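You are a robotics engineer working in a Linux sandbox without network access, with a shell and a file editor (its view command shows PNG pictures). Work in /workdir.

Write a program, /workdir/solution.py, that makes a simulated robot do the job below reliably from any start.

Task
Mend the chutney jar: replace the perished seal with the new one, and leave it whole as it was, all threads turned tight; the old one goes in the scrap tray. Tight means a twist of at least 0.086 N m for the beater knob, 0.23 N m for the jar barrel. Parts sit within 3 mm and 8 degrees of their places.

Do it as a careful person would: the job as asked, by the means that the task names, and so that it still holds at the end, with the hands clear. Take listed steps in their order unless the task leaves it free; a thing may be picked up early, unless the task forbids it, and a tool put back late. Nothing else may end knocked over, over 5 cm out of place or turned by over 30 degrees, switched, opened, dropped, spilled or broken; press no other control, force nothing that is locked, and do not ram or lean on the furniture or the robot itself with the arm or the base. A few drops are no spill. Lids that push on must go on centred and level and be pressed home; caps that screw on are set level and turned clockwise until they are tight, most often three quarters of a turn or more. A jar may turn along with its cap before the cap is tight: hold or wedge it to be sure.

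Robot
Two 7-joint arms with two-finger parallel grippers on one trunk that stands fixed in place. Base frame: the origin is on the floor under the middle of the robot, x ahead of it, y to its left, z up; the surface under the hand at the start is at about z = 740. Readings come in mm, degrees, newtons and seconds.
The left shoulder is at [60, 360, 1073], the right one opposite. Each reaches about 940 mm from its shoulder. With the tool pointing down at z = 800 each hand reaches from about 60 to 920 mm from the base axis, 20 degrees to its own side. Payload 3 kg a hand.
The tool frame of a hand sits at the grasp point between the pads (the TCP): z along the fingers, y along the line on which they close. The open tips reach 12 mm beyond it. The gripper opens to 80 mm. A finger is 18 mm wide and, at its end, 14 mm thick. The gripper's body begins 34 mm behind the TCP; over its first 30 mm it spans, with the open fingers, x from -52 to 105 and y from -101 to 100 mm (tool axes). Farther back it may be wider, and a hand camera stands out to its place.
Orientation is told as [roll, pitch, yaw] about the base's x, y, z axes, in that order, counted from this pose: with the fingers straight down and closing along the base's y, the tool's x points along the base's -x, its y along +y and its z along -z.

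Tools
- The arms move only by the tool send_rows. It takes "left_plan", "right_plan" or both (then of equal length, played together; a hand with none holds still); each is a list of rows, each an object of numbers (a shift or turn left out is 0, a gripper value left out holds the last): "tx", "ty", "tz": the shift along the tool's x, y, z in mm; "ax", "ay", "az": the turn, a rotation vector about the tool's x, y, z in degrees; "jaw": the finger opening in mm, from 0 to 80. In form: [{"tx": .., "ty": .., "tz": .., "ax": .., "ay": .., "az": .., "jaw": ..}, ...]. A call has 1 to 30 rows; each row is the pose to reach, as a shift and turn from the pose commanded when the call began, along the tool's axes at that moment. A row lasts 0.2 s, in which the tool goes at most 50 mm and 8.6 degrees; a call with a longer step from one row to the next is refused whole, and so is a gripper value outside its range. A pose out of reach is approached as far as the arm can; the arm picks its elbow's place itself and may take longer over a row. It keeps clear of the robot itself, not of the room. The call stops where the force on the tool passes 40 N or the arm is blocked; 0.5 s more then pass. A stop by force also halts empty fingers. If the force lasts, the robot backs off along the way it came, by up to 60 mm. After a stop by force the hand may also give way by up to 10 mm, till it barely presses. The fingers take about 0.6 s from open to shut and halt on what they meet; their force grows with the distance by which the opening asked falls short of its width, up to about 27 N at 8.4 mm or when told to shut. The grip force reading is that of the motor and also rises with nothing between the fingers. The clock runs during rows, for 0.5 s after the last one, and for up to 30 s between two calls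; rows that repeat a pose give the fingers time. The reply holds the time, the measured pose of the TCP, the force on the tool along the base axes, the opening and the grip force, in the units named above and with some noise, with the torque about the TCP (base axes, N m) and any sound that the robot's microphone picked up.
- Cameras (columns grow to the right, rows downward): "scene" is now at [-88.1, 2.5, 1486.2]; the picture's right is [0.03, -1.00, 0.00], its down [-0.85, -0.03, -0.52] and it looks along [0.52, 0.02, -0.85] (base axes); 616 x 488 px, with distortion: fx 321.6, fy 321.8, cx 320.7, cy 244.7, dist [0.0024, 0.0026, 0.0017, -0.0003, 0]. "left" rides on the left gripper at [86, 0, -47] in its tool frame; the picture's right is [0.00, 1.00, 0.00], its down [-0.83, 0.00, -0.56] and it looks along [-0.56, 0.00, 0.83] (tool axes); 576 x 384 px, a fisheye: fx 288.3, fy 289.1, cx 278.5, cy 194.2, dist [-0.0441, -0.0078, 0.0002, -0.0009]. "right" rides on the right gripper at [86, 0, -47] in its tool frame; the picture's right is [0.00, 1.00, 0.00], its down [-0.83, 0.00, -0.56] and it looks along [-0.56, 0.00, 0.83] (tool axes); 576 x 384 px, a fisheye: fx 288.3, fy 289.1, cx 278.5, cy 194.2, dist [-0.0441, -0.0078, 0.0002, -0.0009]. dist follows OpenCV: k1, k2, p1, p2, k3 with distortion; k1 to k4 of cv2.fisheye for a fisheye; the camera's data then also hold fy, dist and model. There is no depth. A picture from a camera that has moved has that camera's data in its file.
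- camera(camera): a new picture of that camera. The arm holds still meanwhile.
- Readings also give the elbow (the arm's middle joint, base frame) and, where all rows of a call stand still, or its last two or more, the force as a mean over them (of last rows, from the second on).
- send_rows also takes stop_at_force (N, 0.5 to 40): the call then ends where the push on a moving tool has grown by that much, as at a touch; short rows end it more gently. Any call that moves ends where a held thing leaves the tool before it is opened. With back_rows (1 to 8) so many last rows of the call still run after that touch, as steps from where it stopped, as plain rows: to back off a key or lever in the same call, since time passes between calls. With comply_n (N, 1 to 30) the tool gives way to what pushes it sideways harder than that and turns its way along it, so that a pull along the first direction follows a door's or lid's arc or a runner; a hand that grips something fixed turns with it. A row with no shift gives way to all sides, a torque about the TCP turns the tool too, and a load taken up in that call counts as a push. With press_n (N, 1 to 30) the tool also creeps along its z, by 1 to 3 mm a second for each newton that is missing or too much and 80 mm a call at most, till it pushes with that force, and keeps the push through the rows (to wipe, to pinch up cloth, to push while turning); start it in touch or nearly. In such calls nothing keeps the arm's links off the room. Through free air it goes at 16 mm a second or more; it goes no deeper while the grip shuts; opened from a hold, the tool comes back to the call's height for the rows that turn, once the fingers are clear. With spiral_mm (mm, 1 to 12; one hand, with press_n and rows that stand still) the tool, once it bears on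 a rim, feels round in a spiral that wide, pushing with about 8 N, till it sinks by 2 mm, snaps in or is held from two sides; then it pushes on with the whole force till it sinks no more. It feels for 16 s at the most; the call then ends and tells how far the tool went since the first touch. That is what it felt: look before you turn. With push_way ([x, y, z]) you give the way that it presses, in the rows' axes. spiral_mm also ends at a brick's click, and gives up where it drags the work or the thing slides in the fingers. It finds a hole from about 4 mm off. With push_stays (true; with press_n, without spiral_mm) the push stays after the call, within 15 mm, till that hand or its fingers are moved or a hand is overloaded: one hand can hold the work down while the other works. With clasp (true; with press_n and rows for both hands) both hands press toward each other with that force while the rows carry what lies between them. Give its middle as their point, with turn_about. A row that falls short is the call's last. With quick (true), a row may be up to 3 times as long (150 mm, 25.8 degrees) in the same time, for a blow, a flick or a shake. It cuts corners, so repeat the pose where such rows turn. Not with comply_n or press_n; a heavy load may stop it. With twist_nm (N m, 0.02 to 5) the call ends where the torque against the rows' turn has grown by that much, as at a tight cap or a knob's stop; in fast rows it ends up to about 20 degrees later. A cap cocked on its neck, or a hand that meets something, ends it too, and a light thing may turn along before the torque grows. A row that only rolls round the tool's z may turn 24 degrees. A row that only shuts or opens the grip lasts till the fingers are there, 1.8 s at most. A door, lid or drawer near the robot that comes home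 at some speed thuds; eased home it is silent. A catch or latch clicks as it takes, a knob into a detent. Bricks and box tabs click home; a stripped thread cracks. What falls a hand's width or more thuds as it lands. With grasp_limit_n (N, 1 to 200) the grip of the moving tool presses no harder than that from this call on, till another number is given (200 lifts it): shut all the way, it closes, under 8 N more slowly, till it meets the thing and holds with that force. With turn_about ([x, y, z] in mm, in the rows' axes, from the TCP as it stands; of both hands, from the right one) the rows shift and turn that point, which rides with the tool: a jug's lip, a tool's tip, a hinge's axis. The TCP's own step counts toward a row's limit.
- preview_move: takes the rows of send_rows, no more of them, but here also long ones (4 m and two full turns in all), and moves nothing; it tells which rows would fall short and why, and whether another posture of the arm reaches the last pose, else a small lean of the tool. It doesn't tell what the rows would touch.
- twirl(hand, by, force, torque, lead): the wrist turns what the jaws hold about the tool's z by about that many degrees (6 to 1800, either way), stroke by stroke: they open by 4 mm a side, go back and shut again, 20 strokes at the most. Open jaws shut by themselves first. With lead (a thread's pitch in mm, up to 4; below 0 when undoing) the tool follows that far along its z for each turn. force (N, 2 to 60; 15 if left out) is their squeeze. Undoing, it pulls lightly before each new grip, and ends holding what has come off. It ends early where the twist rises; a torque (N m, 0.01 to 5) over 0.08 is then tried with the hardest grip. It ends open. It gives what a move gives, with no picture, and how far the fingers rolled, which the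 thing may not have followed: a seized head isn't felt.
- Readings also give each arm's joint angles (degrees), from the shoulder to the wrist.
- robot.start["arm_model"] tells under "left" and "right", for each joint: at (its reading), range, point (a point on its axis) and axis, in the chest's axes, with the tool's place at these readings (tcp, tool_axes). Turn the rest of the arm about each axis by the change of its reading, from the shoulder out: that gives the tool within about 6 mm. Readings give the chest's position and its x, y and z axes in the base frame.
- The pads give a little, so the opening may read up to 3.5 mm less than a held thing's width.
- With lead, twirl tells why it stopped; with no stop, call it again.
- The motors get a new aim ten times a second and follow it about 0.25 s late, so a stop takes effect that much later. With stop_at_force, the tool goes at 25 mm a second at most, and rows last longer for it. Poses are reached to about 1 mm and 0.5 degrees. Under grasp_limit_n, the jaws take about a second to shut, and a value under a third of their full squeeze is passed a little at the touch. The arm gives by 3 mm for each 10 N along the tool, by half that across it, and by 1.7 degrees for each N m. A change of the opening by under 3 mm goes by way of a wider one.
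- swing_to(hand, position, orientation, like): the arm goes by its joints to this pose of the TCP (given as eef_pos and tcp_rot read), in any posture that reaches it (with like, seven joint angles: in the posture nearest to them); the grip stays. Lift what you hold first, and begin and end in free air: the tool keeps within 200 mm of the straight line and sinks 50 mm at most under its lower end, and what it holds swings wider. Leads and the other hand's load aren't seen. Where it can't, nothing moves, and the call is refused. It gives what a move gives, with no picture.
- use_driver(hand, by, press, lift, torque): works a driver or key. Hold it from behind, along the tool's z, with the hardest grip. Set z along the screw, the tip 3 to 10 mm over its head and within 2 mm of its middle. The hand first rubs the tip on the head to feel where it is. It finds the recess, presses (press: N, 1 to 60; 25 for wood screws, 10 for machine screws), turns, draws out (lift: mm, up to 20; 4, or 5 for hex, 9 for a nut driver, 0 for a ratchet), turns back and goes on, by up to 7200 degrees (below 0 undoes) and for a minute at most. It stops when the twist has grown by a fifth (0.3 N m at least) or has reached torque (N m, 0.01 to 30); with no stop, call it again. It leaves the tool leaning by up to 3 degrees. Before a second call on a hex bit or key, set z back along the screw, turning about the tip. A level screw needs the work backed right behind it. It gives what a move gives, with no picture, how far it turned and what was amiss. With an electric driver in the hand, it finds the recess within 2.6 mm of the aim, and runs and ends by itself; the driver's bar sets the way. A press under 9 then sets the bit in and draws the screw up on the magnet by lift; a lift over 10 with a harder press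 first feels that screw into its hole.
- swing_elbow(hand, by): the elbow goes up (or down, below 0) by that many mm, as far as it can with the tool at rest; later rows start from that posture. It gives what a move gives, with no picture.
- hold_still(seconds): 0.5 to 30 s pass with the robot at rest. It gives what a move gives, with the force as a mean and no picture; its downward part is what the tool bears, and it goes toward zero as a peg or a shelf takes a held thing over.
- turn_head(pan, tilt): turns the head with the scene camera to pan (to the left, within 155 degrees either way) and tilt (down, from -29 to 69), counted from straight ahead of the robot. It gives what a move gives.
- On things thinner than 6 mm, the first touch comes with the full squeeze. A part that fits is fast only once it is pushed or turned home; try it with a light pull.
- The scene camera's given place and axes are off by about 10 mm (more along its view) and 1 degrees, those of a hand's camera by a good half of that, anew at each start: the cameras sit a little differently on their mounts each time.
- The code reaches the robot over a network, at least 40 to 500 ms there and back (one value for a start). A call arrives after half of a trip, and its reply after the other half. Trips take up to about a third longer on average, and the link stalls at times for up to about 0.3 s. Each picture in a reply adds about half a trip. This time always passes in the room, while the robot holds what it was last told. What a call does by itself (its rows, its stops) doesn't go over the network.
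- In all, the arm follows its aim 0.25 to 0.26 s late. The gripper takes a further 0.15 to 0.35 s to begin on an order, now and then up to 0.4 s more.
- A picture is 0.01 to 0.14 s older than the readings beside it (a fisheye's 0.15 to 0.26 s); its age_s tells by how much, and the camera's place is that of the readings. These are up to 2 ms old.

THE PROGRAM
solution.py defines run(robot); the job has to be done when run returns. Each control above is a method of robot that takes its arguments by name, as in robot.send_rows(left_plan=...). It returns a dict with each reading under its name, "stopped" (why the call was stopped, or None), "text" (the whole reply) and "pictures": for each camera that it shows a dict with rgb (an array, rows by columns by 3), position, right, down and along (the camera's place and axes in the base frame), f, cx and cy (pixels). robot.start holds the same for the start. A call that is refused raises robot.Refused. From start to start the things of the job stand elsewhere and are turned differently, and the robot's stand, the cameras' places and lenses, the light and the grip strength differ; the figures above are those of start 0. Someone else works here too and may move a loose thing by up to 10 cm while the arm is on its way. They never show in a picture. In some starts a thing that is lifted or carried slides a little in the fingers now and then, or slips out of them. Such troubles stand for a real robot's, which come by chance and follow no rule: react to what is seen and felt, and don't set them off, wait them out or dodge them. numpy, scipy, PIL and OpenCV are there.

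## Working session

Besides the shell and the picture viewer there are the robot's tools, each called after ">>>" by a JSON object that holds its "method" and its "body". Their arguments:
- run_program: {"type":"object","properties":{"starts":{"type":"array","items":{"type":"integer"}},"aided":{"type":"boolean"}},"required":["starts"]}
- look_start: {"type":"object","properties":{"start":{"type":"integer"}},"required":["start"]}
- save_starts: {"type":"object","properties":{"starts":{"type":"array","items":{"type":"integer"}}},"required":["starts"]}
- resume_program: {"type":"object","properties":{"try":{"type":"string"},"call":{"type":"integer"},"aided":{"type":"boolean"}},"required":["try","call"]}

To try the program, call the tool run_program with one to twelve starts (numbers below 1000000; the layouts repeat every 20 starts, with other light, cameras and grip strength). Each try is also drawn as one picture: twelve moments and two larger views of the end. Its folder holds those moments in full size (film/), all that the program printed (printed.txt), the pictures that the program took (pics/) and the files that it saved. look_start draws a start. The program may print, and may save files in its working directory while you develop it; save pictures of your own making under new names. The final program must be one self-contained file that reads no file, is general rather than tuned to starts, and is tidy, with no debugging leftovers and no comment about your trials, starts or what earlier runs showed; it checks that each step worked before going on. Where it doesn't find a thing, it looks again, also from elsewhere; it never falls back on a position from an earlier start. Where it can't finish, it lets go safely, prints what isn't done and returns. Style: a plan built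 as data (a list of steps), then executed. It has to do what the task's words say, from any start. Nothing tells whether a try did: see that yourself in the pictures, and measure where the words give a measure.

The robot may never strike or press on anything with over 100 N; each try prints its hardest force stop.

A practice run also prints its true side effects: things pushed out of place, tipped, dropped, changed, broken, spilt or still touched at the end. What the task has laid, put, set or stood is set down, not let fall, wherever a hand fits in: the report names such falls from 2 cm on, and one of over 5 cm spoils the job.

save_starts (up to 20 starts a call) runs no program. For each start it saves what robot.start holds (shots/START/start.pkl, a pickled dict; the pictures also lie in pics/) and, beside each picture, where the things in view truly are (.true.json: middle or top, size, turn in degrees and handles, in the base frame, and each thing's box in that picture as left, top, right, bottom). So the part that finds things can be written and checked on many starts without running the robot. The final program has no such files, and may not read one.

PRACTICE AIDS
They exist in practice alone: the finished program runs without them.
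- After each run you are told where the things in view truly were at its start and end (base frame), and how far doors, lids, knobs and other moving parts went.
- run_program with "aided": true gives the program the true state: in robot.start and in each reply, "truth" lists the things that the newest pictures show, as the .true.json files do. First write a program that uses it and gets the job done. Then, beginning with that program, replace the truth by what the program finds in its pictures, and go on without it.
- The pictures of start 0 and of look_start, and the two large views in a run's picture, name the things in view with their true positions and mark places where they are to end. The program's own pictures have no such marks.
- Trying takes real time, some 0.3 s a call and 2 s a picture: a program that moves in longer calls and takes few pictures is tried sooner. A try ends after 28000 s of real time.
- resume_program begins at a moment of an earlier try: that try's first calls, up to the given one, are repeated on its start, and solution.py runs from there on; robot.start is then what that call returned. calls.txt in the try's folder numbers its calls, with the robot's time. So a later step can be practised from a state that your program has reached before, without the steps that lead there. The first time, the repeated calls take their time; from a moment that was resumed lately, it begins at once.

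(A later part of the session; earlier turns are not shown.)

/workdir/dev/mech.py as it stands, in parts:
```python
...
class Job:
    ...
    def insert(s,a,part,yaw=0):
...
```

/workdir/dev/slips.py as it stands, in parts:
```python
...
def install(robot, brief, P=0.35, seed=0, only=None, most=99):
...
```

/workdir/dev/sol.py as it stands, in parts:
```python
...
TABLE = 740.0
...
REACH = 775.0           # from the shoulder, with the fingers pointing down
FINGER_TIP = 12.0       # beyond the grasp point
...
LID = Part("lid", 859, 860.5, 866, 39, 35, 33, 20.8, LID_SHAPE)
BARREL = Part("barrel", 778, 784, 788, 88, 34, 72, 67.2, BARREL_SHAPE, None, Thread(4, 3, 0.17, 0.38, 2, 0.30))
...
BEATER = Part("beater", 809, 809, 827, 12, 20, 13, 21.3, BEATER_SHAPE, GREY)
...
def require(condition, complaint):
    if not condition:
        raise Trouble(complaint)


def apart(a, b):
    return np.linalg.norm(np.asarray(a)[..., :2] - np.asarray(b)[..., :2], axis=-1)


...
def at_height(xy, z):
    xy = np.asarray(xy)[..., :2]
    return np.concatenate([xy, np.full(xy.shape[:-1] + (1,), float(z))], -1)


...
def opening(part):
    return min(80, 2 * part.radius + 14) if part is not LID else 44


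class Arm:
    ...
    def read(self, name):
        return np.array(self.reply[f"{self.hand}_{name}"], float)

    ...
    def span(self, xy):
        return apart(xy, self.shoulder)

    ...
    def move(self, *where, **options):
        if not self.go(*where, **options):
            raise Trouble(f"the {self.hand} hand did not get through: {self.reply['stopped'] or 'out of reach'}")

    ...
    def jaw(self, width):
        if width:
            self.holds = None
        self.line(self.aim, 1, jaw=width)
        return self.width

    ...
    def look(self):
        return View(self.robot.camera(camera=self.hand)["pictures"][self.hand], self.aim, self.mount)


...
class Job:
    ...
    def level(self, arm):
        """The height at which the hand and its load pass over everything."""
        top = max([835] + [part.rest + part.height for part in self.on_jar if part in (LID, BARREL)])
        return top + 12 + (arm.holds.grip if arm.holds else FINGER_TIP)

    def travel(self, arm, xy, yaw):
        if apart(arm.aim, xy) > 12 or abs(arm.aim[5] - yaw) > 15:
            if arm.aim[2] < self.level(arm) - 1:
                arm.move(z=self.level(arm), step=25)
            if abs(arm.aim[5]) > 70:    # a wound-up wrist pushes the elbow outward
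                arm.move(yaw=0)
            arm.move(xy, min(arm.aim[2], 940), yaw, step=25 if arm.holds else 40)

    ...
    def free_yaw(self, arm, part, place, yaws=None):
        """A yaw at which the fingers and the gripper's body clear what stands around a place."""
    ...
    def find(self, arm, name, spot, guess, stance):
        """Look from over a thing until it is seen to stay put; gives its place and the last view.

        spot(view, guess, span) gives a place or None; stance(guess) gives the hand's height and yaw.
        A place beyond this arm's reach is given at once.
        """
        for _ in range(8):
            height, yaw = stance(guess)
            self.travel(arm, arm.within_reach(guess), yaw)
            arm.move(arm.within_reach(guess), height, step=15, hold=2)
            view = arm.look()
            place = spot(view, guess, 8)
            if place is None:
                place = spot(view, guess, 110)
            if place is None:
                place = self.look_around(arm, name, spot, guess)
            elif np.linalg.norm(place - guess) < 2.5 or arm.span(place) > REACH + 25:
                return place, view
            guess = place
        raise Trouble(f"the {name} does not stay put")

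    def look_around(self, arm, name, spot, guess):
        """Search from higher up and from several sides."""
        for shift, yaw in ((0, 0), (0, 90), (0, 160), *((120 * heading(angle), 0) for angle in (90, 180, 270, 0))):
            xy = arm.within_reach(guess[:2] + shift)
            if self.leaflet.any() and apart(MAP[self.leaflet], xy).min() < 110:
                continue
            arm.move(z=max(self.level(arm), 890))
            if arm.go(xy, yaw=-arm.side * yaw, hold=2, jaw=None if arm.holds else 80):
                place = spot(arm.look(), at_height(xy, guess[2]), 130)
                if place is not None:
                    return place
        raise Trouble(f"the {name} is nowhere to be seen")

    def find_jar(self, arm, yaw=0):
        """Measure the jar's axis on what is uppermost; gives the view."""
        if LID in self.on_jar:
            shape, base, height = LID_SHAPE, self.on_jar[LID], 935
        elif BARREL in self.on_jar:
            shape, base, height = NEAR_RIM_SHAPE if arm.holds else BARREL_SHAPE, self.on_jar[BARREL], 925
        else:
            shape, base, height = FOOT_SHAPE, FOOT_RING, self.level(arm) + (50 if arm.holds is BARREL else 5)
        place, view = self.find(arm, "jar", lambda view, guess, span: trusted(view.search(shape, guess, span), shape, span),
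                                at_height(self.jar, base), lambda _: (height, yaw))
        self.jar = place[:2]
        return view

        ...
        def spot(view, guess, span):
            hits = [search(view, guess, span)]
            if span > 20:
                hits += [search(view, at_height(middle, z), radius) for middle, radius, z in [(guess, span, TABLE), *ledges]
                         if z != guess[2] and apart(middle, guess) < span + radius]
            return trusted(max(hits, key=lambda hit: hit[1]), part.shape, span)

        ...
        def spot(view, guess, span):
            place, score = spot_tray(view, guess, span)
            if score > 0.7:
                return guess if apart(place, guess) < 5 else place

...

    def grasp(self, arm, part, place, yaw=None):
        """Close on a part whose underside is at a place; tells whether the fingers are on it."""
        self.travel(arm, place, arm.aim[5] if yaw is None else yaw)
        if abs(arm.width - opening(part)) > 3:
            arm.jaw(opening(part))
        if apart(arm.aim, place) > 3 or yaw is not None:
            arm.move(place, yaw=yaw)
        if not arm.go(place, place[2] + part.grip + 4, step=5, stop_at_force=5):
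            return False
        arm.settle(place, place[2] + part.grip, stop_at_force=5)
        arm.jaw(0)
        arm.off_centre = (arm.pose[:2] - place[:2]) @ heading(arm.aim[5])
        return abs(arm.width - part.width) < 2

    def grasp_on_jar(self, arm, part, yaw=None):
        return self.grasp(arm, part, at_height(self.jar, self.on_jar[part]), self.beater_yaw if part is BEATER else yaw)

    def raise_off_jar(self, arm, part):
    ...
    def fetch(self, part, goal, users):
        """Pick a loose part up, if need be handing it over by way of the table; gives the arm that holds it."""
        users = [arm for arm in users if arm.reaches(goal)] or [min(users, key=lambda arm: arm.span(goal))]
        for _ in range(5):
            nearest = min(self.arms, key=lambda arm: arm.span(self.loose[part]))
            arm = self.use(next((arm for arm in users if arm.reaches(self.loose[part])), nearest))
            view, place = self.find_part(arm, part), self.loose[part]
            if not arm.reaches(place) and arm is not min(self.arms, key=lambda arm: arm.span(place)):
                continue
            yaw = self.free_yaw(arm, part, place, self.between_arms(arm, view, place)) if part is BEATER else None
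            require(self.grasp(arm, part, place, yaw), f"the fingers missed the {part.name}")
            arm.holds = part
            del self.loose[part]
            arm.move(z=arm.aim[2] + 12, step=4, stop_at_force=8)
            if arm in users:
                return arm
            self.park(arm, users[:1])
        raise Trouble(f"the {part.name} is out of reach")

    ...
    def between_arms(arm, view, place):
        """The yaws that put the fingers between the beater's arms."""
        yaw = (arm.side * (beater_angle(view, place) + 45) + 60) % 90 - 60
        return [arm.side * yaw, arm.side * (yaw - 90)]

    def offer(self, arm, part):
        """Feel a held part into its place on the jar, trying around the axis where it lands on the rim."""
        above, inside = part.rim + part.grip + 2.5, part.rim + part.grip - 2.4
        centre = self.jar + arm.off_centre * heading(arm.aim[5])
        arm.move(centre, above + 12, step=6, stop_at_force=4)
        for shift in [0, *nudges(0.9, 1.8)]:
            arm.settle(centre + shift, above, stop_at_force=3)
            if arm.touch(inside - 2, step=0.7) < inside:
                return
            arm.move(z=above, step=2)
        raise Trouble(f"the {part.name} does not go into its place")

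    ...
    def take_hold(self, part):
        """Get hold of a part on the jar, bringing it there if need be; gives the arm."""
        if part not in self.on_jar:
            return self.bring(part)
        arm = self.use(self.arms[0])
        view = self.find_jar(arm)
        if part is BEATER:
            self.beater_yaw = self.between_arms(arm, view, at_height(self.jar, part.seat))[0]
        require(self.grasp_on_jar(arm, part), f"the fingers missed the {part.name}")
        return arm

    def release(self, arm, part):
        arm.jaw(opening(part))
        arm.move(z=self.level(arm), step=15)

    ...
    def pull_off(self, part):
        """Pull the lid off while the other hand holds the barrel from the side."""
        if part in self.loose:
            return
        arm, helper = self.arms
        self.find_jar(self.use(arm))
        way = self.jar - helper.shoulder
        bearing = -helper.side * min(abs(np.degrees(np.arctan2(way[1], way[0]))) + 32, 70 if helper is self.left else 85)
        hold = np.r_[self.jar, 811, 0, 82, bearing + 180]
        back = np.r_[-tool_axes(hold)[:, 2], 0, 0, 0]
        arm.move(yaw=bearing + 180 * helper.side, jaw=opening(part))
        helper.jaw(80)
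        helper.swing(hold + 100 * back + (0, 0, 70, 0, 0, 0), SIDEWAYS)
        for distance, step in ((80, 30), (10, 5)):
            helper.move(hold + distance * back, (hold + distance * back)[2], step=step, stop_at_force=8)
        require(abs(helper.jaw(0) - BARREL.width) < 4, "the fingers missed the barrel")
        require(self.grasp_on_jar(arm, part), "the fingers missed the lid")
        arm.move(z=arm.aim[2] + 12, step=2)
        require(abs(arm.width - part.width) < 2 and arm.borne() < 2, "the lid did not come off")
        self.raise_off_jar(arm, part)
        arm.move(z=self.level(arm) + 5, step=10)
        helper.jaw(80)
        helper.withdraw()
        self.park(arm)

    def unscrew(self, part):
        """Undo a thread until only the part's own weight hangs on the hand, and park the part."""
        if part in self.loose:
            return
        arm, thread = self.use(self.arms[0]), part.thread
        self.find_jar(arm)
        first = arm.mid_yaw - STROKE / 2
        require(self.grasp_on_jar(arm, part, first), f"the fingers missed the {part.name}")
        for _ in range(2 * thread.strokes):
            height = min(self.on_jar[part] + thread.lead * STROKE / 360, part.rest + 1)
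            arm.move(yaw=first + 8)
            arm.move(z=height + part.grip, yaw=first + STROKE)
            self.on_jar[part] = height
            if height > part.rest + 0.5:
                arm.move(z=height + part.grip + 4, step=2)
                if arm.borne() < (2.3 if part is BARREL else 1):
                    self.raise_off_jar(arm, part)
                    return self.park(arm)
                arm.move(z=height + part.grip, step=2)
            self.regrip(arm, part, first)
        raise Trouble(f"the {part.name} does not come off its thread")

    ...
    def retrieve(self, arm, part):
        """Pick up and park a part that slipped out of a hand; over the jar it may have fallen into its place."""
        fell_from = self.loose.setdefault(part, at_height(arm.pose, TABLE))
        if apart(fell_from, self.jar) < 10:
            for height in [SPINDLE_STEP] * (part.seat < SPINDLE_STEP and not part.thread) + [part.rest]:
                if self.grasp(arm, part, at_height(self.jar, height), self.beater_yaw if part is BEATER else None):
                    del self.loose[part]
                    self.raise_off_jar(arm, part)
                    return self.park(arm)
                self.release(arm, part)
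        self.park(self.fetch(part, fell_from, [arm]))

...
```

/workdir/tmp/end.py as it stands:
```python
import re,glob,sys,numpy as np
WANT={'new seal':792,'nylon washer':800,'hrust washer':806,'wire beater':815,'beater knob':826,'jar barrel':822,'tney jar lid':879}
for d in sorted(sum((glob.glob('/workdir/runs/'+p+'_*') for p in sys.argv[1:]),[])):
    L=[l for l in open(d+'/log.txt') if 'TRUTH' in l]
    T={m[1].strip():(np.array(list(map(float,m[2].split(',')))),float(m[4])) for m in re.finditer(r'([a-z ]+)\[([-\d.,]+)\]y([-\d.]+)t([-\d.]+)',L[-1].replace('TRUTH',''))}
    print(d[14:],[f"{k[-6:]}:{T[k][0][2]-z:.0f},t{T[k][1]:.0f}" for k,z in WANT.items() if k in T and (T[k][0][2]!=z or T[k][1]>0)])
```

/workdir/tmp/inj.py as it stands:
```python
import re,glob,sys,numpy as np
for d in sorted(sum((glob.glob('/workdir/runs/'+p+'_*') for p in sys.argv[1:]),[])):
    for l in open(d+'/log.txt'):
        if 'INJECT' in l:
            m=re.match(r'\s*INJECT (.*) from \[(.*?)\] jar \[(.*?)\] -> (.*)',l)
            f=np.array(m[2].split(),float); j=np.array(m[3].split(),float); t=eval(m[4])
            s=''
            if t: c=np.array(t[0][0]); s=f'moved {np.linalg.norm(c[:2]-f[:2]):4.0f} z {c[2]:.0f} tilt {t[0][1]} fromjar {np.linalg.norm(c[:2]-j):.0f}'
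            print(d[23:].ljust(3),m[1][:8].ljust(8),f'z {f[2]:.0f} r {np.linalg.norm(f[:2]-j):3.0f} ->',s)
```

View /workdir/tmp/m.png

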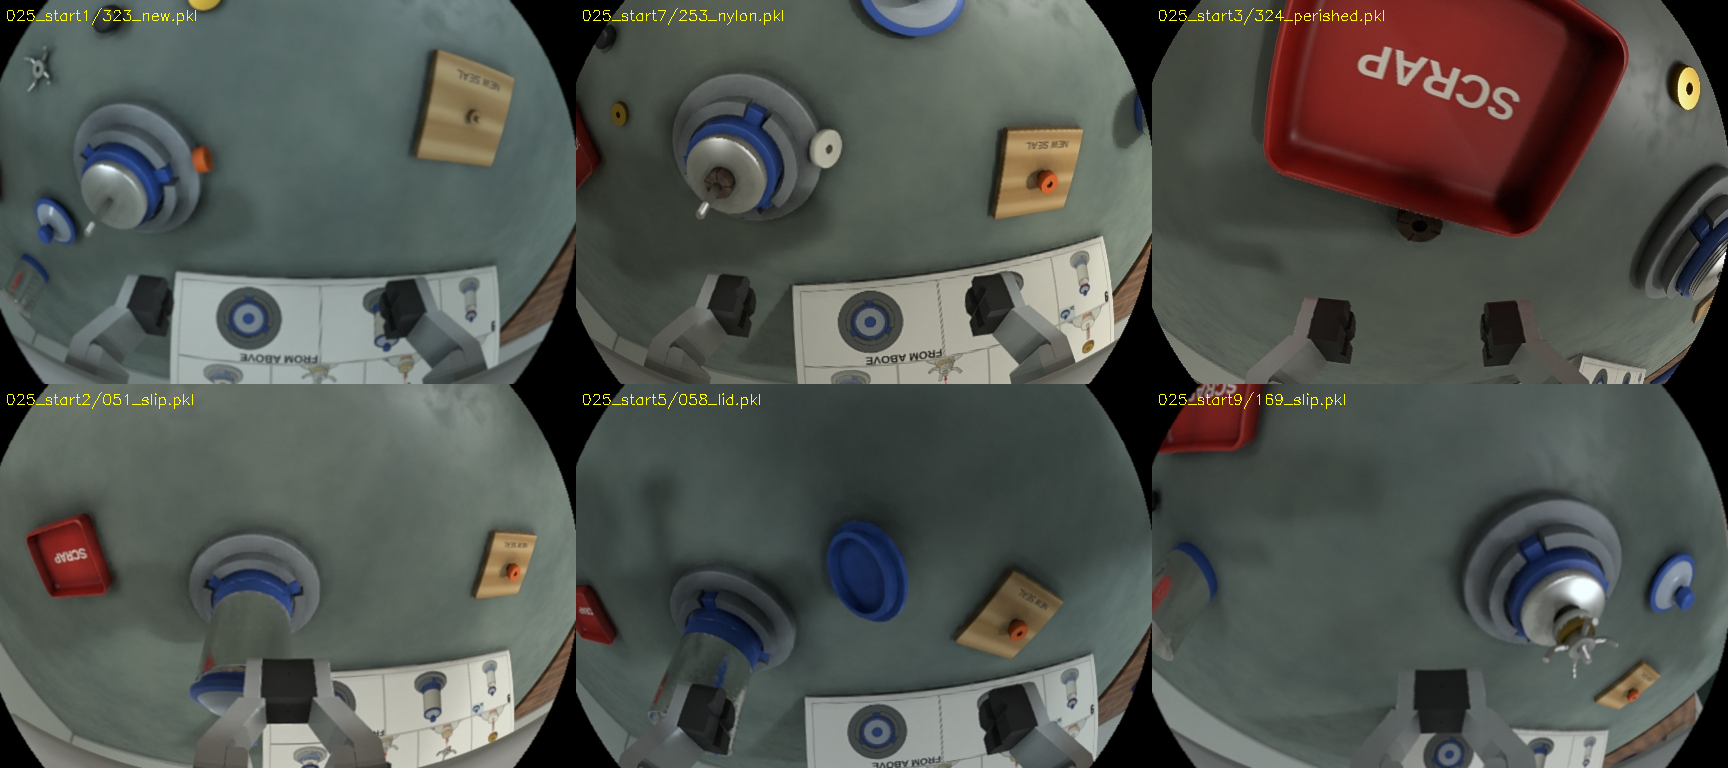

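```bash
cd /workdir && cp dev/sol.py dev/sol_v4.py && python3 - <<'EOF'
s=open('dev/sol.py').read()
def rep(a,b):
    global s
    assert s.count(a)==1,(s.count(a),a)
    s=s.replace(a,b)
rep('''        top = max([835] + [part.rest + part.height for part in self.on_jar if part in (LID, BARREL)])
        return top + 12 + (arm.holds.grip if arm.holds else FINGER_TIP)''',
'''        top = max([TABLE + BARREL.height] + [part.rest + part.height for part in self.on_jar])
        return top + 8 + (arm.holds.grip if arm.holds else FINGER_TIP + 8)''')
rep('''                place = self.look_around(arm, name, spot, guess)
            elif np.linalg.norm''','''                place, view = self.look_around(arm, name, spot, guess)
            if np.linalg.norm''')
rep('''                place = spot(arm.look(), at_height(xy, guess[2]), 130)
                if place is not None:
                    return place
''','''                view = arm.look()
                place = spot(view, at_height(xy, guess[2]), 130)
                if place is not None:
                    return place, view
''')
rep('''self.level(arm) + (50 if arm.holds is BARREL else 5)''','''self.level(arm) + (50 if arm.holds is BARREL else 4)''')
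rep('''            yaw = self.free_yaw(arm, part, place, self.between_arms(arm, view, place)) if part is BEATER else None
''','''            yaw = self.free_yaw(arm, part, place, self.between_arms(arm, view, place) if part is BEATER else None)
''')
rep('''        if apart(arm.aim, place) > 3 or yaw is not None:
            arm.move(place, yaw=yaw)''','''        if apart(arm.aim, place) > 3 or abs(arm.aim[5] - yaw) > 1:
            arm.move(place, yaw=yaw)''')
rep('''    def grasp(self, arm, part, place, yaw=None):
        """Close on a part whose underside is at a place; tells whether the fingers are on it."""
        self.travel(arm, place, arm.aim[5] if yaw is None else yaw)''','''    def grasp(self, arm, part, place, yaw):
        """Close on a part whose underside is at a place; tells whether the fingers are on it."""
        self.travel(arm, place, yaw)''')
rep('''    def grasp_on_jar(self, arm, part, yaw=None):
        return self.grasp(arm, part, at_height(self.jar, self.on_jar[part]), self.beater_yaw if part is BEATER else yaw)
''','''    def grasp_on_jar(self, arm, part, height, yaw=0):
        return self.grasp(arm, part, at_height(self.jar, height), self.beater_yaw if part is BEATER else yaw)
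''')
rep('''        require(self.grasp_on_jar(arm, part), f"the fingers missed the {part.name}")''','''        require(self.grasp_on_jar(arm, part, self.on_jar[part]), f"the fingers missed the {part.name}")''')
rep('''        require(self.grasp_on_jar(arm, part), "the fingers missed the lid")''','''        require(self.grasp_on_jar(arm, part, part.seat, arm.aim[5]), "the fingers missed the lid")''')
rep('''        require(self.grasp_on_jar(arm, part, first), f''','''        require(self.grasp_on_jar(arm, part, self.on_jar[part], first), f''')
rep('''        arm.move(z=self.level(arm) + 5, step=10)
        helper.jaw(80)''','''        helper.jaw(80)''')
rep('''over the jar it may have fallen into its place."""''','''near the jar it may have fallen into its place."""''')
rep('''        if apart(fell_from, self.jar) < 10:
''','''        if apart(fell_from, self.jar) < 120 and arm.span(self.jar) < REACH + 25:
''')
rep('''                if self.grasp(arm, part, at_height(self.jar, height), self.beater_yaw if part is BEATER else None):
                    del self.loose[part]
''','''                if self.grasp_on_jar(arm, part, height):
                    del self.loose[part]
                    if part.thread:     # it has caught on its thread and must not be pulled
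                        self.on_jar[part] = height
                        return self.release(arm, part)
''')
open('dev/sol.py','w').write(s)
EOF
python3 -c "
import sys; sys.path.insert(0,'dev'); import sol"; grep -n "def travel" -A10 dev/sol.py; cat tmp/sc.py; python3 tmp/sc.py 024
```

```text
474:    def travel(self, arm, xy, yaw):
475-        if apart(arm.aim, xy) > 12 or abs(arm.aim[5] - yaw) > 15:
476-            if arm.aim[2] < self.level(arm) - 1:
477-                arm.move(z=self.level(arm), step=25)
478-            if abs(arm.aim[5]) > 70:    # a wound-up wrist pushes the elbow outward
479-                arm.move(yaw=0)
480-            arm.move(xy, min(arm.aim[2], 940), yaw, step=25 if arm.holds else 40)
481-
482-    def obstacles(self, but):
483-        """Upright cylinders: middle, radius and top."""
484-        things = [(self.jar, 64, HOLDER_PLATE), (self.jar, 48, HOLDER_RIM), (self.jar, 34, FOOT_TOP),
import re,glob,sys,collections,numpy as np
S=collections.defaultdict(list)
for d in sorted(sum((glob.glob('/workdir/runs/'+p+'_*') for p in sys.argv[1:]),[])):
    tag=None;first=False
    for l in open(d+'/log.txt'):
        if m:=re.match(r'\d+ camera \w+ (\S*)',l): tag=m[1]
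        if (m:=re.match(r'\s+search 8 \[(.*)\] ([\d.]+)',l)) and float(m[2])>0.3: S[tag+' '+m[1].split()[-1][:3]].append(float(m[2]))
for k,v in sorted(S.items()): print(k,len(v),np.percentile(v,[0,10,50,100]).round(2))
barrel 740 8 [0.58 0.62 0.67 0.7 ]
beater 740 11 [0.82 0.83 0.84 0.88]
jar 778 48 [0.44 0.57 0.68 0.7 ]
jar 859 8 [0.74 0.75 0.77 0.78]
jar_held 778 56 [0.6  0.64 0.68 0.72]
knob 740 8 [0.68 0.7  0.74 0.82]
lid 740 8 [0.74 0.75 0.78 0.78]
new 740 2 [0.82 0.82 0.84 0.85]
new 756 11 [0.78 0.78 0.79 0.8 ]
nylon 740 8 [0.81 0.81 0.84 0.86]
perished 740 3 [0.77 0.77 0.78 0.79]
perished 744 8 [0.76 0.77 0.8  0.84]
thrust 740 8 [0.81 0.82 0.83 0.85]
```

```bash
cd /workdir && python3 - <<'EOF'
s=open('dev/sol.py').read()
def rep(a,b):
    global s
    assert s.count(a)==1,(s.count(a),a)
    s=s.replace(a,b)
rep('''        arm.move(centre, above + 12, step=6, stop_at_force=4)
''','''        self.travel(arm, centre, arm.aim[5])
        arm.move(centre, above + 10, step=6, stop_at_force=4)
''')
rep('''        arm.move(yaw=bearing + 180 * helper.side, jaw=opening(part))''','''        arm.move(self.jar, 935, bearing + 180 * helper.side, jaw=opening(part))''')
open('dev/sol.py','w').write(s)
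EOF
cat > dev/opts.py <<'EOF'
import slips
slips.install(robot,brief,P=0.3,seed=1)
EOF
```

```text
(no output)
```

>>> {"method": "run_program", "body": {"starts": [12,13,14,15,16,17,18,19,4,8,2,5], "aided": true}}

```text
start 12: the program ran to its end; ended at 1279 s after 711 calls; force stops 0; side effects: none; picture: runs/026_start12/film.png
truly, at the start (base frame, mm): jar holder middle [621.0, 117.0, 754.0], turned -79.0 degrees; jar foot middle [616.0, 116.0, 790.0], turned -79.0 degrees; new seal middle [669.0, 302.0, 760.0], turned -76.0 degrees; jar barrel middle [621.0, 117.0, 822.0], turned -79.0 degrees; chutney jar lid middle [621.0, 117.0, 879.0], turned -79.0 degrees; scrap top [629.0, -68.0, 744.0], turned -163.0 degrees; spares board middle [669.0, 302.0, 751.0], turned -76.0 degrees; scrap tray middle [629.0, -68.0, 751.0], turned -163.0 degrees
truly, at the end (base frame, mm): jar holder middle [620.0, 117.0, 754.0], turned -79.0 degrees; jar foot middle [616.0, 115.0, 790.0], turned -79.0 degrees; jar barrel middle [621.0, 116.0, 822.0], turned 84.0 degrees; chutney jar lid middle [621.0, 116.0, 879.0], turned 28.0 degrees; perished seal middle [629.0, -67.0, 748.0], turned -79.0 degrees; scrap top [628.0, -68.0, 744.0], turned -163.0 degrees
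the barrel slipped out of the left hand|the perished seal slipped out of the left hand|the thrust washer slipped out of the left hand|the beater slipped out of the left hand|the beater slipped out of the left hand|tw0.15|tw0.41|the lid does not go into its place|The jar is mended. ; real min 30

start 13: the program ran to its end; ended at 907 s after 645 calls; force stops 0; side effects: none; picture: runs/026_start13/film.png
truly, at the start (base frame, mm): jar holder middle [412.0, 97.0, 754.0], turned -132.0 degrees; jar foot middle [408.0, 100.0, 790.0], turned -132.0 degrees; new seal middle [523.0, 405.0, 760.0], turned -103.0 degrees; jar barrel middle [412.0, 97.0, 822.0], turned -132.0 degrees; chutney jar lid middle [412.0, 97.0, 879.0], turned -132.0 degrees; scrap top [566.0, -132.0, 744.0], turned -92.0 degrees; spares board middle [523.0, 405.0, 751.0], turned -103.0 degrees; chutney jar leaflet middle [794.0, 309.0, 873.0], turned -95.0 degrees; scrap tray middle [566.0, -132.0, 751.0], turned -92.0 degrees
truly, at the end (base frame, mm): jar holder middle [412.0, 97.0, 754.0], turned -132.0 degrees; jar foot middle [408.0, 100.0, 790.0], turned -134.0 degrees; new seal middle [411.0, 97.0, 792.0], turned -99.0 degrees; nylon washer middle [412.0, 97.0, 800.0], turned -130.0 degrees; thrust washer middle [412.0, 96.0, 806.0], turned -124.0 degrees; wire beater middle [412.0, 97.0, 815.0], turned 142.0 degrees; beater knob middle [412.0, 97.0, 826.0], turned -69.0 degrees; jar barrel middle [746.0, -246.0, 774.0], turned -9.0 degrees; chutney jar lid middle [412.0, -92.0, 759.0], turned 116.0 degrees; perished seal middle [563.0, -133.0, 748.0], turned -131.0 degrees; scrap top [566.0, -132.0, 744.0], turned -92.0 degrees; spares board middle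 [523.0, 406.0, 751.0], turned -103.0 degrees; scrap tray middle [566.0, -132.0, 751.0], turned -92.0 degrees
the thrust washer slipped out of the right hand|tw0.17|the barrel slipped out of the right hand|the barrel is nowhere to be seen|the barrel is nowhere to be seen|the barrel is nowhere to be seen|the barrel is nowhere to be seen|the barrel is nowhere to be seen|the barrel is nowhere to be seen|Not done: screw on the barrel, press on the lid, clear off ; real min 22

start 14: the program ran to its end; ended at 1264 s after 846 calls; force stops 0; side effects: none; picture: runs/026_start14/film.png
truly, at the start (base frame, mm): jar holder middle [566.0, -35.0, 754.0], turned -105.0 degrees; jar foot middle [561.0, -34.0, 790.0], turned -105.0 degrees; new seal middle [559.0, 240.0, 760.0], turned -105.0 degrees; jar barrel middle [566.0, -35.0, 822.0], turned -105.0 degrees; chutney jar lid middle [566.0, -35.0, 879.0], turned -105.0 degrees; scrap top [505.0, -314.0, 744.0], turned -65.0 degrees; scrap tray middle [505.0, -314.0, 751.0], turned -65.0 degrees; chutney jar leaflet middle [781.0, 213.0, 873.0], turned -83.0 degrees; spares board middle [559.0, 240.0, 751.0], turned -105.0 degrees
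truly, at the end (base frame, mm): jar holder middle [565.0, -35.0, 754.0], turned -108.0 degrees; jar foot middle [562.0, -33.0, 790.0], turned -109.0 degrees; new seal middle [567.0, -34.0, 792.0], turned -95.0 degrees; nylon washer middle [567.0, -35.0, 800.0], turned -97.0 degrees; thrust washer middle [567.0, -35.0, 806.0], turned -106.0 degrees; wire beater middle [567.0, -35.0, 811.0], turned -17.0 degrees; beater knob middle [567.0, -34.0, 826.0], turned -14.0 degrees; jar barrel middle [567.0, -34.0, 822.0], turned -107.0 degrees; chutney jar lid middle [567.0, -34.0, 879.0], turned 154.0 degrees; perished seal middle [503.0, -315.0, 748.0], turned -103.0 degrees; scrap top [506.0, -314.0, 744.0], turned -65.0 degrees; scrap tray middle [506.0, -314.0, 751.0], turned -65.0 degrees
the lid slipped out of the right hand|the beater slipped out of the right hand|the fingers missed the beater|the new seal slipped out of the left hand|the new seal does not go into its place|the right hand did not get through: stopped in row 3 (right hand): the|the new seal stops 2 mm off its place|tw0.17|the barrel slipped out of the right hand|tw0.41|The jar is mended. ; real min 29

start 15: the program ran to its end; ended at 1215 s after 836 calls; force stops 0; side effects: none; picture: runs/026_start15/film.png
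truly, at the start (base frame, mm): jar holder middle [473.0, -5.0, 754.0], turned -150.0 degrees; jar foot middle [471.0, -1.0, 790.0], turned -150.0 degrees; new seal middle [605.0, 246.0, 760.0], turned -111.0 degrees; jar barrel middle [473.0, -5.0, 822.0], turned -150.0 degrees; chutney jar lid middle [473.0, -5.0, 879.0], turned -150.0 degrees; scrap top [592.0, -271.0, 744.0], turned -81.0 degrees; scrap tray middle [592.0, -271.0, 751.0], turned -81.0 degrees; spares board middle [605.0, 246.0, 751.0], turned -111.0 degrees; chutney jar leaflet middle [843.0, 121.0, 873.0], turned -76.0 degrees
truly, at the end (base frame, mm): jar holder middle [473.0, -5.0, 754.0], turned -150.0 degrees; jar foot middle [470.0, 0.0, 790.0], turned -149.0 degrees; new seal middle [472.0, -4.0, 792.0], turned -112.0 degrees; nylon washer middle [472.0, -4.0, 800.0], turned -150.0 degrees; thrust washer middle [472.0, -4.0, 806.0], turned -73.0 degrees; wire beater middle [472.0, -4.0, 815.0], turned -152.0 degrees; beater knob middle [555.0, -36.0, 749.0], turned 101.0 degrees; jar barrel middle [742.0, -191.0, 784.0], turned 25.0 degrees; chutney jar lid middle [463.0, 180.0, 759.0], turned 101.0 degrees; perished seal middle [590.0, -272.0, 748.0], turned -150.0 degrees; scrap top [592.0, -271.0, 744.0], turned -81.0 degrees; scrap tray middle [592.0, -271.0, 751.0], turned -81.0 degrees
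the thrust washer slipped out of the right hand|the thrust washer slipped out of the right hand|the thrust washer slipped out of the right hand|the knob slipped out of the right hand|the fingers missed the knob|the knob does not go into its place|the knob does not go into its place|the knob slipped out of the right hand|the fingers missed the knob|the knob does not go into its place|Not done: screw on the knob, screw on the barrel, press on the lid, cl ; real min 27

start 16: the program ran to its end; ended at 928 s after 607 calls; force stops 0; side effects: none; picture: runs/026_start16/film.png
truly, at the start (base frame, mm): jar holder middle [597.0, -3.0, 754.0], turned -108.0 degrees; jar foot middle [593.0, -2.0, 790.0], turned -108.0 degrees; new seal middle [544.0, 301.0, 760.0], turned -67.0 degrees; jar barrel middle [597.0, -3.0, 822.0], turned -108.0 degrees; chutney jar lid middle [597.0, -3.0, 879.0], turned -108.0 degrees; scrap top [570.0, -265.0, 744.0], turned -95.0 degrees; scrap tray middle [570.0, -265.0, 751.0], turned -95.0 degrees; spares board middle [544.0, 301.0, 751.0], turned -67.0 degrees; chutney jar leaflet middle [859.0, 238.0, 873.0], turned -72.0 degrees
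truly, at the end (base frame, mm): jar holder middle [597.0, -3.0, 754.0], turned -108.0 degrees; jar foot middle [593.0, -1.0, 790.0], turned -108.0 degrees; new seal middle [598.0, -3.0, 792.0], turned -66.0 degrees; nylon washer middle [598.0, -3.0, 800.0], turned -107.0 degrees; thrust washer middle [598.0, -3.0, 806.0], turned -107.0 degrees; wire beater middle [598.0, -2.0, 815.0], turned -102.0 degrees; beater knob middle [598.0, -3.0, 826.0], turned -15.0 degrees; jar barrel middle [598.0, -3.0, 822.0], turned -105.0 degrees; chutney jar lid middle [598.0, -3.0, 879.0], turned 138.0 degrees; perished seal middle [574.0, -270.0, 748.0], turned 177.0 degrees; scrap top [577.0, -270.0, 744.0], turned -100.0 degrees; scrap tray middle [577.0, -270.0, 751.0], turned -100.0 degrees
the perished seal slipped out of the right hand|the fingers missed the perished seal|the fingers missed the perished seal|the fingers missed the perished seal|the fingers missed the perished seal|tw0.14|tw0.38|The jar is mended. ; real min 22

start 17: the program ran to its end; ended at 966 s after 578 calls; force stops 0; side effects: none; picture: runs/026_start17/film.png
truly, at the start (base frame, mm): jar holder middle [694.0, 79.0, 754.0], turned -127.0 degrees; jar foot middle [690.0, 82.0, 790.0], turned -127.0 degrees; new seal middle [682.0, 358.0, 760.0], turned -91.0 degrees; jar barrel middle [694.0, 79.0, 822.0], turned -127.0 degrees; chutney jar lid middle [694.0, 79.0, 879.0], turned -127.0 degrees; scrap top [691.0, -194.0, 744.0], turned -109.0 degrees; spares board middle [682.0, 358.0, 751.0], turned -91.0 degrees; scrap tray middle [691.0, -194.0, 751.0], turned -109.0 degrees
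truly, at the end (base frame, mm): jar holder middle [694.0, 79.0, 754.0], turned -127.0 degrees; jar foot middle [690.0, 82.0, 790.0], turned -129.0 degrees; jar barrel middle [694.0, 79.0, 822.0], turned 34.0 degrees; chutney jar lid middle [694.0, 79.0, 879.0], turned -13.0 degrees; perished seal middle [690.0, -195.0, 748.0], turned -127.0 degrees; scrap top [691.0, -194.0, 744.0], turned -109.0 degrees
the barrel slipped out of the left hand|the perished seal slipped out of the left hand|the beater slipped out of the left hand|tw0.14|tw0.38|The jar is mended. ; real min 22

start 18: the program ran to its end; ended at 1302 s after 977 calls; force stops 0; side effects: cj nut on the floor; picture: runs/026_start18/film.png
truly, at the start (base frame, mm): jar holder middle [601.0, -31.0, 754.0], turned -119.0 degrees; jar foot middle [597.0, -29.0, 790.0], turned -119.0 degrees; new seal middle [701.0, 305.0, 760.0], turned -80.0 degrees; jar barrel middle [601.0, -31.0, 822.0], turned -119.0 degrees; chutney jar lid middle [601.0, -31.0, 879.0], turned -119.0 degrees; scrap top [642.0, -244.0, 744.0], turned -110.0 degrees; spares board middle [701.0, 305.0, 751.0], turned -80.0 degrees; scrap tray middle [642.0, -244.0, 751.0], turned -110.0 degrees; chutney jar leaflet middle [932.0, 267.0, 873.0], turned -102.0 degrees
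truly, at the end (base frame, mm): jar holder middle [601.0, -31.0, 754.0], turned -119.0 degrees; jar foot middle [598.0, -29.0, 790.0], turned -119.0 degrees; new seal middle [603.0, -32.0, 792.0], turned -83.0 degrees; nylon washer middle [603.0, -31.0, 800.0], turned -121.0 degrees; thrust washer middle [602.0, -31.0, 806.0], turned -126.0 degrees; wire beater middle [602.0, -32.0, 815.0], turned 63.0 degrees; beater knob middle [372.0, 72.0, 9.0], turned -53.0 degrees; jar barrel middle [799.0, -305.0, 784.0], turned 65.0 degrees; chutney jar lid middle [569.0, 120.0, 759.0], turned 129.0 degrees; perished seal middle [642.0, -245.0, 748.0], turned -120.0 degrees; scrap top [642.0, -244.0, 744.0], turned -110.0 degrees; scrap tray middle [642.0, -244.0, 751.0], turned -110.0 degrees
the knob slipped out of the right hand|the thrust washer slipped out of the right hand|the thrust washer slipped out of the right hand|the beater slipped out of the right hand|the knob does not go into its place|the knob does not go into its place|the knob slipped out of the right hand|the knob is nowhere to be seen|the knob is nowhere to be seen|the knob is nowhere to be seen|the knob is nowhere to be seen|Not done: screw on the knob, screw on the barrel, press on the lid, cl ; real min 29

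start 19: the program ran to its end; ended at 1193 s after 763 calls; force stops 0; side effects: none; picture: runs/026_start19/film.png
truly, at the start (base frame, mm): jar holder middle [547.0, -3.0, 754.0], turned -34.0 degrees; jar foot middle [544.0, -7.0, 790.0], turned -34.0 degrees; new seal middle [547.0, 221.0, 760.0], turned -87.0 degrees; jar barrel middle [547.0, -3.0, 822.0], turned -34.0 degrees; chutney jar lid middle [547.0, -3.0, 879.0], turned -34.0 degrees; scrap top [613.0, -286.0, 744.0], turned -114.0 degrees; spares board middle [547.0, 221.0, 751.0], turned -87.0 degrees; scrap tray middle [613.0, -286.0, 751.0], turned -114.0 degrees; chutney jar leaflet middle [841.0, 210.0, 873.0], turned -94.0 degrees
truly, at the end (base frame, mm): jar holder middle [547.0, -3.0, 754.0], turned -34.0 degrees; jar foot middle [544.0, -7.0, 790.0], turned -36.0 degrees; new seal middle [547.0, -3.0, 792.0], turned -91.0 degrees; jar barrel middle [547.0, -3.0, 822.0], turned -39.0 degrees; chutney jar lid middle [461.0, -107.0, 760.0], turned 143.0 degrees; perished seal middle [613.0, -285.0, 748.0], turned -31.0 degrees; scrap top [613.0, -284.0, 744.0], turned -114.0 degrees; scrap tray middle [613.0, -284.0, 751.0], turned -114.0 degrees
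the barrel slipped out of the right hand|the beater slipped out of the right hand|tw0.15|the barrel slipped out of the right hand|tw0.39|the lid slipped out of the right hand|the lid is nowhere to be seen|the lid is nowhere to be seen|the lid is nowhere to be seen|the lid is nowhere to be seen|the lid is nowhere to be seen|the lid is nowhere to be seen|Not done: press on the lid, clear off ; real min 27

start 4: the program ran to its end; ended at 1070 s after 569 calls; force stops 0; side effects: cj worn was dropped, not set down; picture: runs/026_start4/film.png
truly, at the start (base frame, mm): jar holder middle [726.0, -49.0, 754.0], turned -56.0 degrees; jar foot middle [722.0, -51.0, 790.0], turned -56.0 degrees; new seal middle [711.0, 297.0, 760.0], turned -91.0 degrees; jar barrel middle [726.0, -49.0, 822.0], turned -56.0 degrees; chutney jar lid middle [726.0, -49.0, 879.0], turned -56.0 degrees; scrap top [721.0, -269.0, 744.0], turned -118.0 degrees; spares board middle [711.0, 297.0, 751.0], turned -91.0 degrees; scrap tray middle [721.0, -269.0, 751.0], turned -118.0 degrees
truly, at the end (base frame, mm): jar holder middle [726.0, -48.0, 754.0], turned -55.0 degrees; jar foot middle [722.0, -51.0, 790.0], turned -57.0 degrees; new seal middle [726.0, -47.0, 792.0], turned 151.0 degrees; jar barrel middle [726.0, -48.0, 822.0], turned -48.0 degrees; chutney jar lid middle [726.0, -48.0, 879.0], turned -172.0 degrees; perished seal middle [719.0, -267.0, 748.0], turned -60.0 degrees; scrap top [721.0, -267.0, 744.0], turned -118.0 degrees
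the beater slipped out of the right hand|the perished seal slipped out of the right hand|tw0.16|tw0.39|The jar is mended. ; real min 25

start 8: the program ran to its end; ended at 1467 s after 835 calls; force stops 0; side effects: none; picture: runs/026_start8/film.png
truly, at the start (base frame, mm): jar holder middle [550.0, 73.0, 754.0], turned -109.0 degrees; jar foot middle [545.0, 74.0, 790.0], turned -109.0 degrees; new seal middle [570.0, 257.0, 760.0], turned -104.0 degrees; jar barrel middle [550.0, 73.0, 822.0], turned -109.0 degrees; chutney jar lid middle [550.0, 73.0, 879.0], turned -109.0 degrees; scrap top [608.0, -317.0, 744.0], turned -72.0 degrees; spares board middle [570.0, 257.0, 751.0], turned -104.0 degrees; scrap tray middle [608.0, -317.0, 751.0], turned -72.0 degrees; chutney jar leaflet middle [779.0, 261.0, 873.0], turned -81.0 degrees
truly, at the end (base frame, mm): jar holder middle [550.0, 73.0, 754.0], turned -109.0 degrees; jar foot middle [546.0, 76.0, 790.0], turned -109.0 degrees; new seal middle [551.0, 75.0, 792.0], turned -104.0 degrees; nylon washer middle [551.0, 75.0, 800.0], turned -110.0 degrees; thrust washer middle [551.0, 74.0, 806.0], turned -110.0 degrees; wire beater middle [551.0, 74.0, 815.0], turned -105.0 degrees; beater knob middle [425.0, 148.0, 751.0], turned 67.0 degrees; jar barrel middle [752.0, -176.0, 784.0], turned 62.0 degrees; chutney jar lid middle [516.0, -131.0, 759.0], turned 135.0 degrees; perished seal middle [608.0, -317.0, 748.0], turned -134.0 degrees; scrap top [608.0, -317.0, 744.0], turned -72.0 degrees; scrap tray middle [608.0, -317.0, 751.0], turned -72.0 degrees
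the lid slipped out of the right hand|the knob slipped out of the right hand|the fingers missed the knob|the fingers missed the knob|the thrust washer slipped out of the right hand|the knob does not go into its place|the knob does not go into its place|the knob does not go into its place|the knob does not go into its place|the fingers missed the knob|the fingers missed the knob|the fingers missed the knob|Not done: screw on the knob, screw on the barrel, press on the lid, cl ; real min 30

start 2: the program ran to its end; ended at 1330 s after 924 calls; force stops 0; side effects: none; picture: runs/026_start2/film.png
truly, at the start (base frame, mm): jar holder middle [762.0, -71.0, 754.0], turned -35.0 degrees; jar foot middle [759.0, -74.0, 790.0], turned -35.0 degrees; new seal middle [726.0, 234.0, 760.0], turned -87.0 degrees; jar barrel middle [762.0, -71.0, 822.0], turned -35.0 degrees; chutney jar lid middle [762.0, -71.0, 879.0], turned -35.0 degrees; scrap top [719.0, -288.0, 744.0], turned -85.0 degrees; spares board middle [726.0, 234.0, 751.0], turned -87.0 degrees; scrap tray middle [719.0, -288.0, 751.0], turned -85.0 degrees; chutney jar leaflet middle [989.0, 145.0, 873.0], turned -90.0 degrees
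truly, at the end (base frame, mm): jar holder middle [762.0, -71.0, 754.0], turned -35.0 degrees; jar foot middle [761.0, -74.0, 790.0], turned -34.0 degrees; new seal middle [763.0, -71.0, 792.0], turned -51.0 degrees; nylon washer middle [763.0, -70.0, 800.0], turned -35.0 degrees; thrust washer middle [764.0, -71.0, 806.0], turned -63.0 degrees; beater knob middle [763.0, -70.0, 826.0], turned 91.0 degrees; jar barrel middle [763.0, -70.0, 822.0], turned -20.0 degrees; chutney jar lid middle [763.0, -70.0, 879.0], turned -151.0 degrees; perished seal middle [716.0, -289.0, 748.0], turned -32.0 degrees; scrap top [718.0, -288.0, 744.0], turned -85.0 degrees
the barrel slipped out of the right hand|the new seal stops 2 mm off its place|the new seal slipped out of the right hand|the new seal slipped out of the right hand|the new seal slipped out of the right hand|the new seal slipped out of the right hand|the knob slipped out of the left hand|the right hand did not get through: stopped in row 3 (right hand): the|the knob slipped out of the right hand|tw0.16|tw0.39|the lid does not go into its place|The jar is mended. ; real min 32

start 5: the program ran to its end; ended at 1207 s after 688 calls; force stops 0; side effects: none; picture: runs/026_start5/film.png
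truly, at the start (base frame, mm): jar holder middle [641.0, -42.0, 754.0], turned -89.0 degrees; jar foot middle [636.0, -42.0, 790.0], turned -89.0 degrees; new seal middle [638.0, 229.0, 760.0], turned -114.0 degrees; jar barrel middle [641.0, -42.0, 822.0], turned -89.0 degrees; chutney jar lid middle [641.0, -42.0, 879.0], turned -89.0 degrees; scrap top [648.0, -307.0, 744.0], turned -87.0 degrees; chutney jar leaflet middle [840.0, 234.0, 873.0], turned -85.0 degrees; spares board middle [638.0, 229.0, 751.0], turned -114.0 degrees; scrap tray middle [648.0, -307.0, 751.0], turned -87.0 degrees
truly, at the end (base frame, mm): jar holder middle [642.0, -42.0, 754.0], turned -87.0 degrees; jar foot middle [637.0, -42.0, 790.0], turned -88.0 degrees; new seal middle [642.0, -41.0, 792.0], turned -117.0 degrees; nylon washer middle [642.0, -41.0, 800.0], turned -93.0 degrees; thrust washer middle [642.0, -42.0, 806.0], turned -93.0 degrees; wire beater middle [642.0, -42.0, 815.0], turned -87.0 degrees; beater knob middle [642.0, -42.0, 826.0], turned -143.0 degrees; jar barrel middle [642.0, -42.0, 822.0], turned -85.0 degrees; chutney jar lid middle [642.0, -42.0, 879.0], turned 158.0 degrees; perished seal middle [647.0, -308.0, 748.0], turned -60.0 degrees; scrap top [649.0, -307.0, 744.0], turned -87.0 degrees; scrap tray middle [649.0, -307.0, 751.0], turned -87.0 degrees
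the barrel slipped out of the right hand|the knob slipped out of the right hand|the right hand did not get through: stopped in row 10 (right hand): th|the right hand did not get through: stopped in row 11 (right hand): th|the nylon washer slipped out of the right hand|the beater slipped out of the right hand|the knob slipped out of the right hand|tw0.24|tw0.38|The jar is mended. ; real min 27
```

```bash
cd /workdir; python3 tmp/inj.py 026 | sort -k2,2 | grep -v "moved    [0-4] z 7[48][3-9] tilt 0"; python3 tmp/sc.py 026 | grep jar;  python3 tmp/end.py 026; for s in 14 16 5 2 12; do echo == $s; grep -E ">>>   |INJECT|STOP.*(blocked|passed|force)" runs/026_start$s/log.txt | grep -v "stop_: 2.5" | cut -c1-130 | tail -12; done
```

```text
4   beater   z 844 r   1 -> moved    1 z 815 tilt 0 fromjar 1
5   beater   z 846 r   1 -> moved    1 z 815 tilt 0 fromjar 0
2   knob     z 848 r   1 -> moved    1 z 832 tilt 0 fromjar 1
5   knob     z 854 r   1 -> moved    1 z 832 tilt 0 fromjar 0
5   knob     z 855 r  25 -> moved   61 z 749 tilt 0 fromjar 86
8   knob     z 854 r   1 -> moved  205 z 751 tilt 86 fromjar 204
2   lid      z 901 r   1 -> moved    1 z 880 tilt 0 fromjar 0
4   lid      z 895 r   1 -> moved    2 z 880 tilt 0 fromjar 1
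8   lid      z 849 r 184 -> moved    1 z 759 tilt 0 fromjar 184
2   new seal z 848 r 290 -> moved   10 z 744 tilt 0 fromjar 299
2   new seal z 849 r 169 -> moved   79 z 744 tilt 0 fromjar 249
2   new seal z 849 r 170 -> moved   18 z 744 tilt 0 fromjar 188
5   nylon wa z 842 r   1 -> moved    1 z 800 tilt 0 fromjar 0
8   thrust w z 836 r   1 -> moved    1 z 806 tilt 0 fromjar 0
19  barrel   z 901 r 320 -> moved    9 z 784 tilt 0 fromjar 311
12  beater   z 839 r   1 -> moved    1 z 815 tilt 0 fromjar 1
14  beater   z 849 r 108 -> moved   34 z 745 tilt 180 fromjar 94
17  beater   z 836 r   0 -> moved    0 z 815 tilt 0 fromjar 0
18  beater   z 852 r   3 -> moved  121 z 746 tilt 0 fromjar 123
19  beater   z 837 r   1 -> moved    0 z 815 tilt 0 fromjar 1
15  knob     z 854 r  24 -> moved   79 z 749 tilt 180 fromjar 103
15  knob     z 856 r  70 -> moved  109 z 751 tilt 90 fromjar 179
18  knob     z 844 r   1 -> moved  253 z 9 tilt 180 fromjar 252
18  knob     z 855 r   1 -> moved  217 z 751 tilt 86 fromjar 217
12  lid      z 902 r   1 -> moved    0 z 880 tilt 0 fromjar 1
14  lid      z 914 r 184 -> moved  119 z 759 tilt 0 fromjar 106
19  lid      z 913 r  70 -> moved   65 z 760 tilt 132 fromjar 135
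14  new seal z 843 r   0 -> moved  276 z 760 tilt 0 fromjar 276
14  new seal z 843 r   1 -> moved  277 z 760 tilt 0 fromjar 277
16  perished z 852 r 273 -> moved   80 z 744 tilt 180 fromjar 194
17  perished z 844 r   1 -> moved    0 z 792 tilt 0 fromjar 1
12  thrust w z 850 r  24 -> moved   57 z 743 tilt 0 fromjar 81
13  thrust w z 843 r   0 -> moved    1 z 806 tilt 0 fromjar 1
15  thrust w z 848 r   1 -> moved  103 z 743 tilt 0 fromjar 102
15  thrust w z 850 r   0 -> moved   85 z 743 tilt 0 fromjar 85
18  thrust w z 840 r   1 -> moved    1 z 806 tilt 0 fromjar 1
18  thrust w z 844 r   1 -> moved    2 z 806 tilt 0 fromjar 1
jar 778 76 [0.45 0.58 0.66 0.71]
jar 859 12 [0.76 0.76 0.76 0.78]
jar_held 778 99 [0.52 0.6  0.66 0.74]
026_start12 []
026_start13 ['barrel:-48,t90', 'ar lid:-120,t0']
026_start14 ['beater:-4,t180']
026_start15 ['r knob:-77,t180', 'barrel:-38,t0', 'ar lid:-120,t0']
026_start16 []
026_start17 []
026_start18 ['r knob:-817,t180', 'barrel:-38,t0', 'ar lid:-120,t0']
026_start19 ['ar lid:-119,t132']
026_start2 []
026_start4 []
026_start5 []
026_start8 ['r knob:-75,t86', 'barrel:-38,t0', 'ar lid:-120,t0']
== 14
>>>   the lid slipped out of the right hand
   INJECT beater from [458. -32. 849.] jar [566. -37.] -> [([478.0, -5.0, 745.0], 180)]
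>>>   the beater slipped out of the right hand
>>>   the fingers missed the beater
   INJECT new seal from [566. -36. 843.] jar [566. -36.] -> [([559.0, 240.0, 760.0], 0)]
>>>   the new seal slipped out of the left hand
>>>   the new seal does not go into its place
   INJECT new seal from [568. -37. 843.] jar [567. -37.] -> [([559.0, 240.0, 760.0], 0)]
>>>   the right hand did not get through: stopped in row 3 (right hand): the force on the tool changed by as much as was asked; th
>>>   the new seal stops 2 mm off its place
   INJECT barrel from [ 738. -303.  922.] jar [565. -37.] -> [([739.0, -304.0, 784.0], 0)]
>>>   the barrel slipped out of the right hand
== 16
   INJECT perished seal from [ 569. -273.  852.] jar [599.  -2.] -> [([589.0, -196.0, 744.0], 180)]
>>>   the perished seal slipped out of the right hand
>>>   the fingers missed the perished seal
>>>   the fingers missed the perished seal
>>>   the fingers missed the perished seal
>>>   the fingers missed the perished seal
== 5
   INJECT barrel from [ 814. -314.  874.] jar [641. -42.] -> [([814.0, -315.0, 784.0], 0)]
>>>   the barrel slipped out of the right hand
   INJECT knob from [640. -42. 854.] jar [641. -42.] -> [([641.0, -42.0, 832.0], 0)]
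>>>   the knob slipped out of the right hand
>>>   the right hand did not get through: stopped in row 10 (right hand): the held thing left the tool; the commanded pose is now 
>>>   the right hand did not get through: stopped in row 11 (right hand): the held thing left the tool; the commanded pose is now 
   INJECT nylon washer from [643. -43. 842.] jar [642. -43.] -> [([642.0, -43.0, 800.0], 0)]
>>>   the nylon washer slipped out of the right hand
   INJECT beater from [642. -44. 846.] jar [642. -43.] -> [([642.0, -43.0, 815.0], 0)]
>>>   the beater slipped out of the right hand
   INJECT knob from [619. -53. 855.] jar [642. -44.] -> [([561.0, -73.0, 749.0], 0)]
>>>   the knob slipped out of the right hand
== 2
   INJECT new seal from [638.  42. 849.] jar [764. -71.] -> [([578.0, 94.0, 744.0], 0)]
>>>   the new seal slipped out of the right hand
   INJECT new seal from [549. 124. 848.] jar [764. -71.] -> [([546.0, 134.0, 744.0], 0)]
>>>   the new seal slipped out of the right hand
>>>   the new seal slipped out of the right hand
   INJECT knob from [609.  77. 770.] jar [764. -70.] -> [([608.0, 78.0, 749.0], 0)]
>>>   the knob slipped out of the left hand
   INJECT knob from [764. -71. 848.] jar [763. -70.] -> [([763.0, -71.0, 832.0], 0)]
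>>>   the right hand did not get through: stopped in row 3 (right hand): the force on the tool changed by as much as was asked; th
>>>   the knob slipped out of the right hand
   INJECT lid from [761. -71. 901.] jar [762. -71.] -> [([762.0, -71.0, 880.0], 0)]
>>>   the lid does not go into its place
== 12
   INJECT barrel from [536. 452. 842.] jar [619. 117.] -> [([535.0, 452.0, 784.0], 0)]
>>>   the barrel slipped out of the left hand
   INJECT perished seal from [628. -67. 846.] jar [618. 117.] -> [([628.0, -67.0, 748.0], 0)]
>>>   the perished seal slipped out of the left hand
   INJECT thrust washer from [635. 134. 850.] jar [618. 117.] -> [([675.0, 174.0, 743.0], 0)]
>>>   the thrust washer slipped out of the left hand
   INJECT beater from [741.  44. 849.] jar [619. 117.] -> [([741.0, 45.0, 746.0], 0)]
>>>   the beater slipped out of the left hand
   INJECT beater from [619. 117. 839.] jar [618. 117.] -> [([619.0, 116.0, 815.0], 0)]
>>>   the beater slipped out of the left hand
   INJECT lid from [620. 117. 902.] jar [619. 117.] -> [([620.0, 117.0, 880.0], 0)]
>>>   the lid does not go into its place
```

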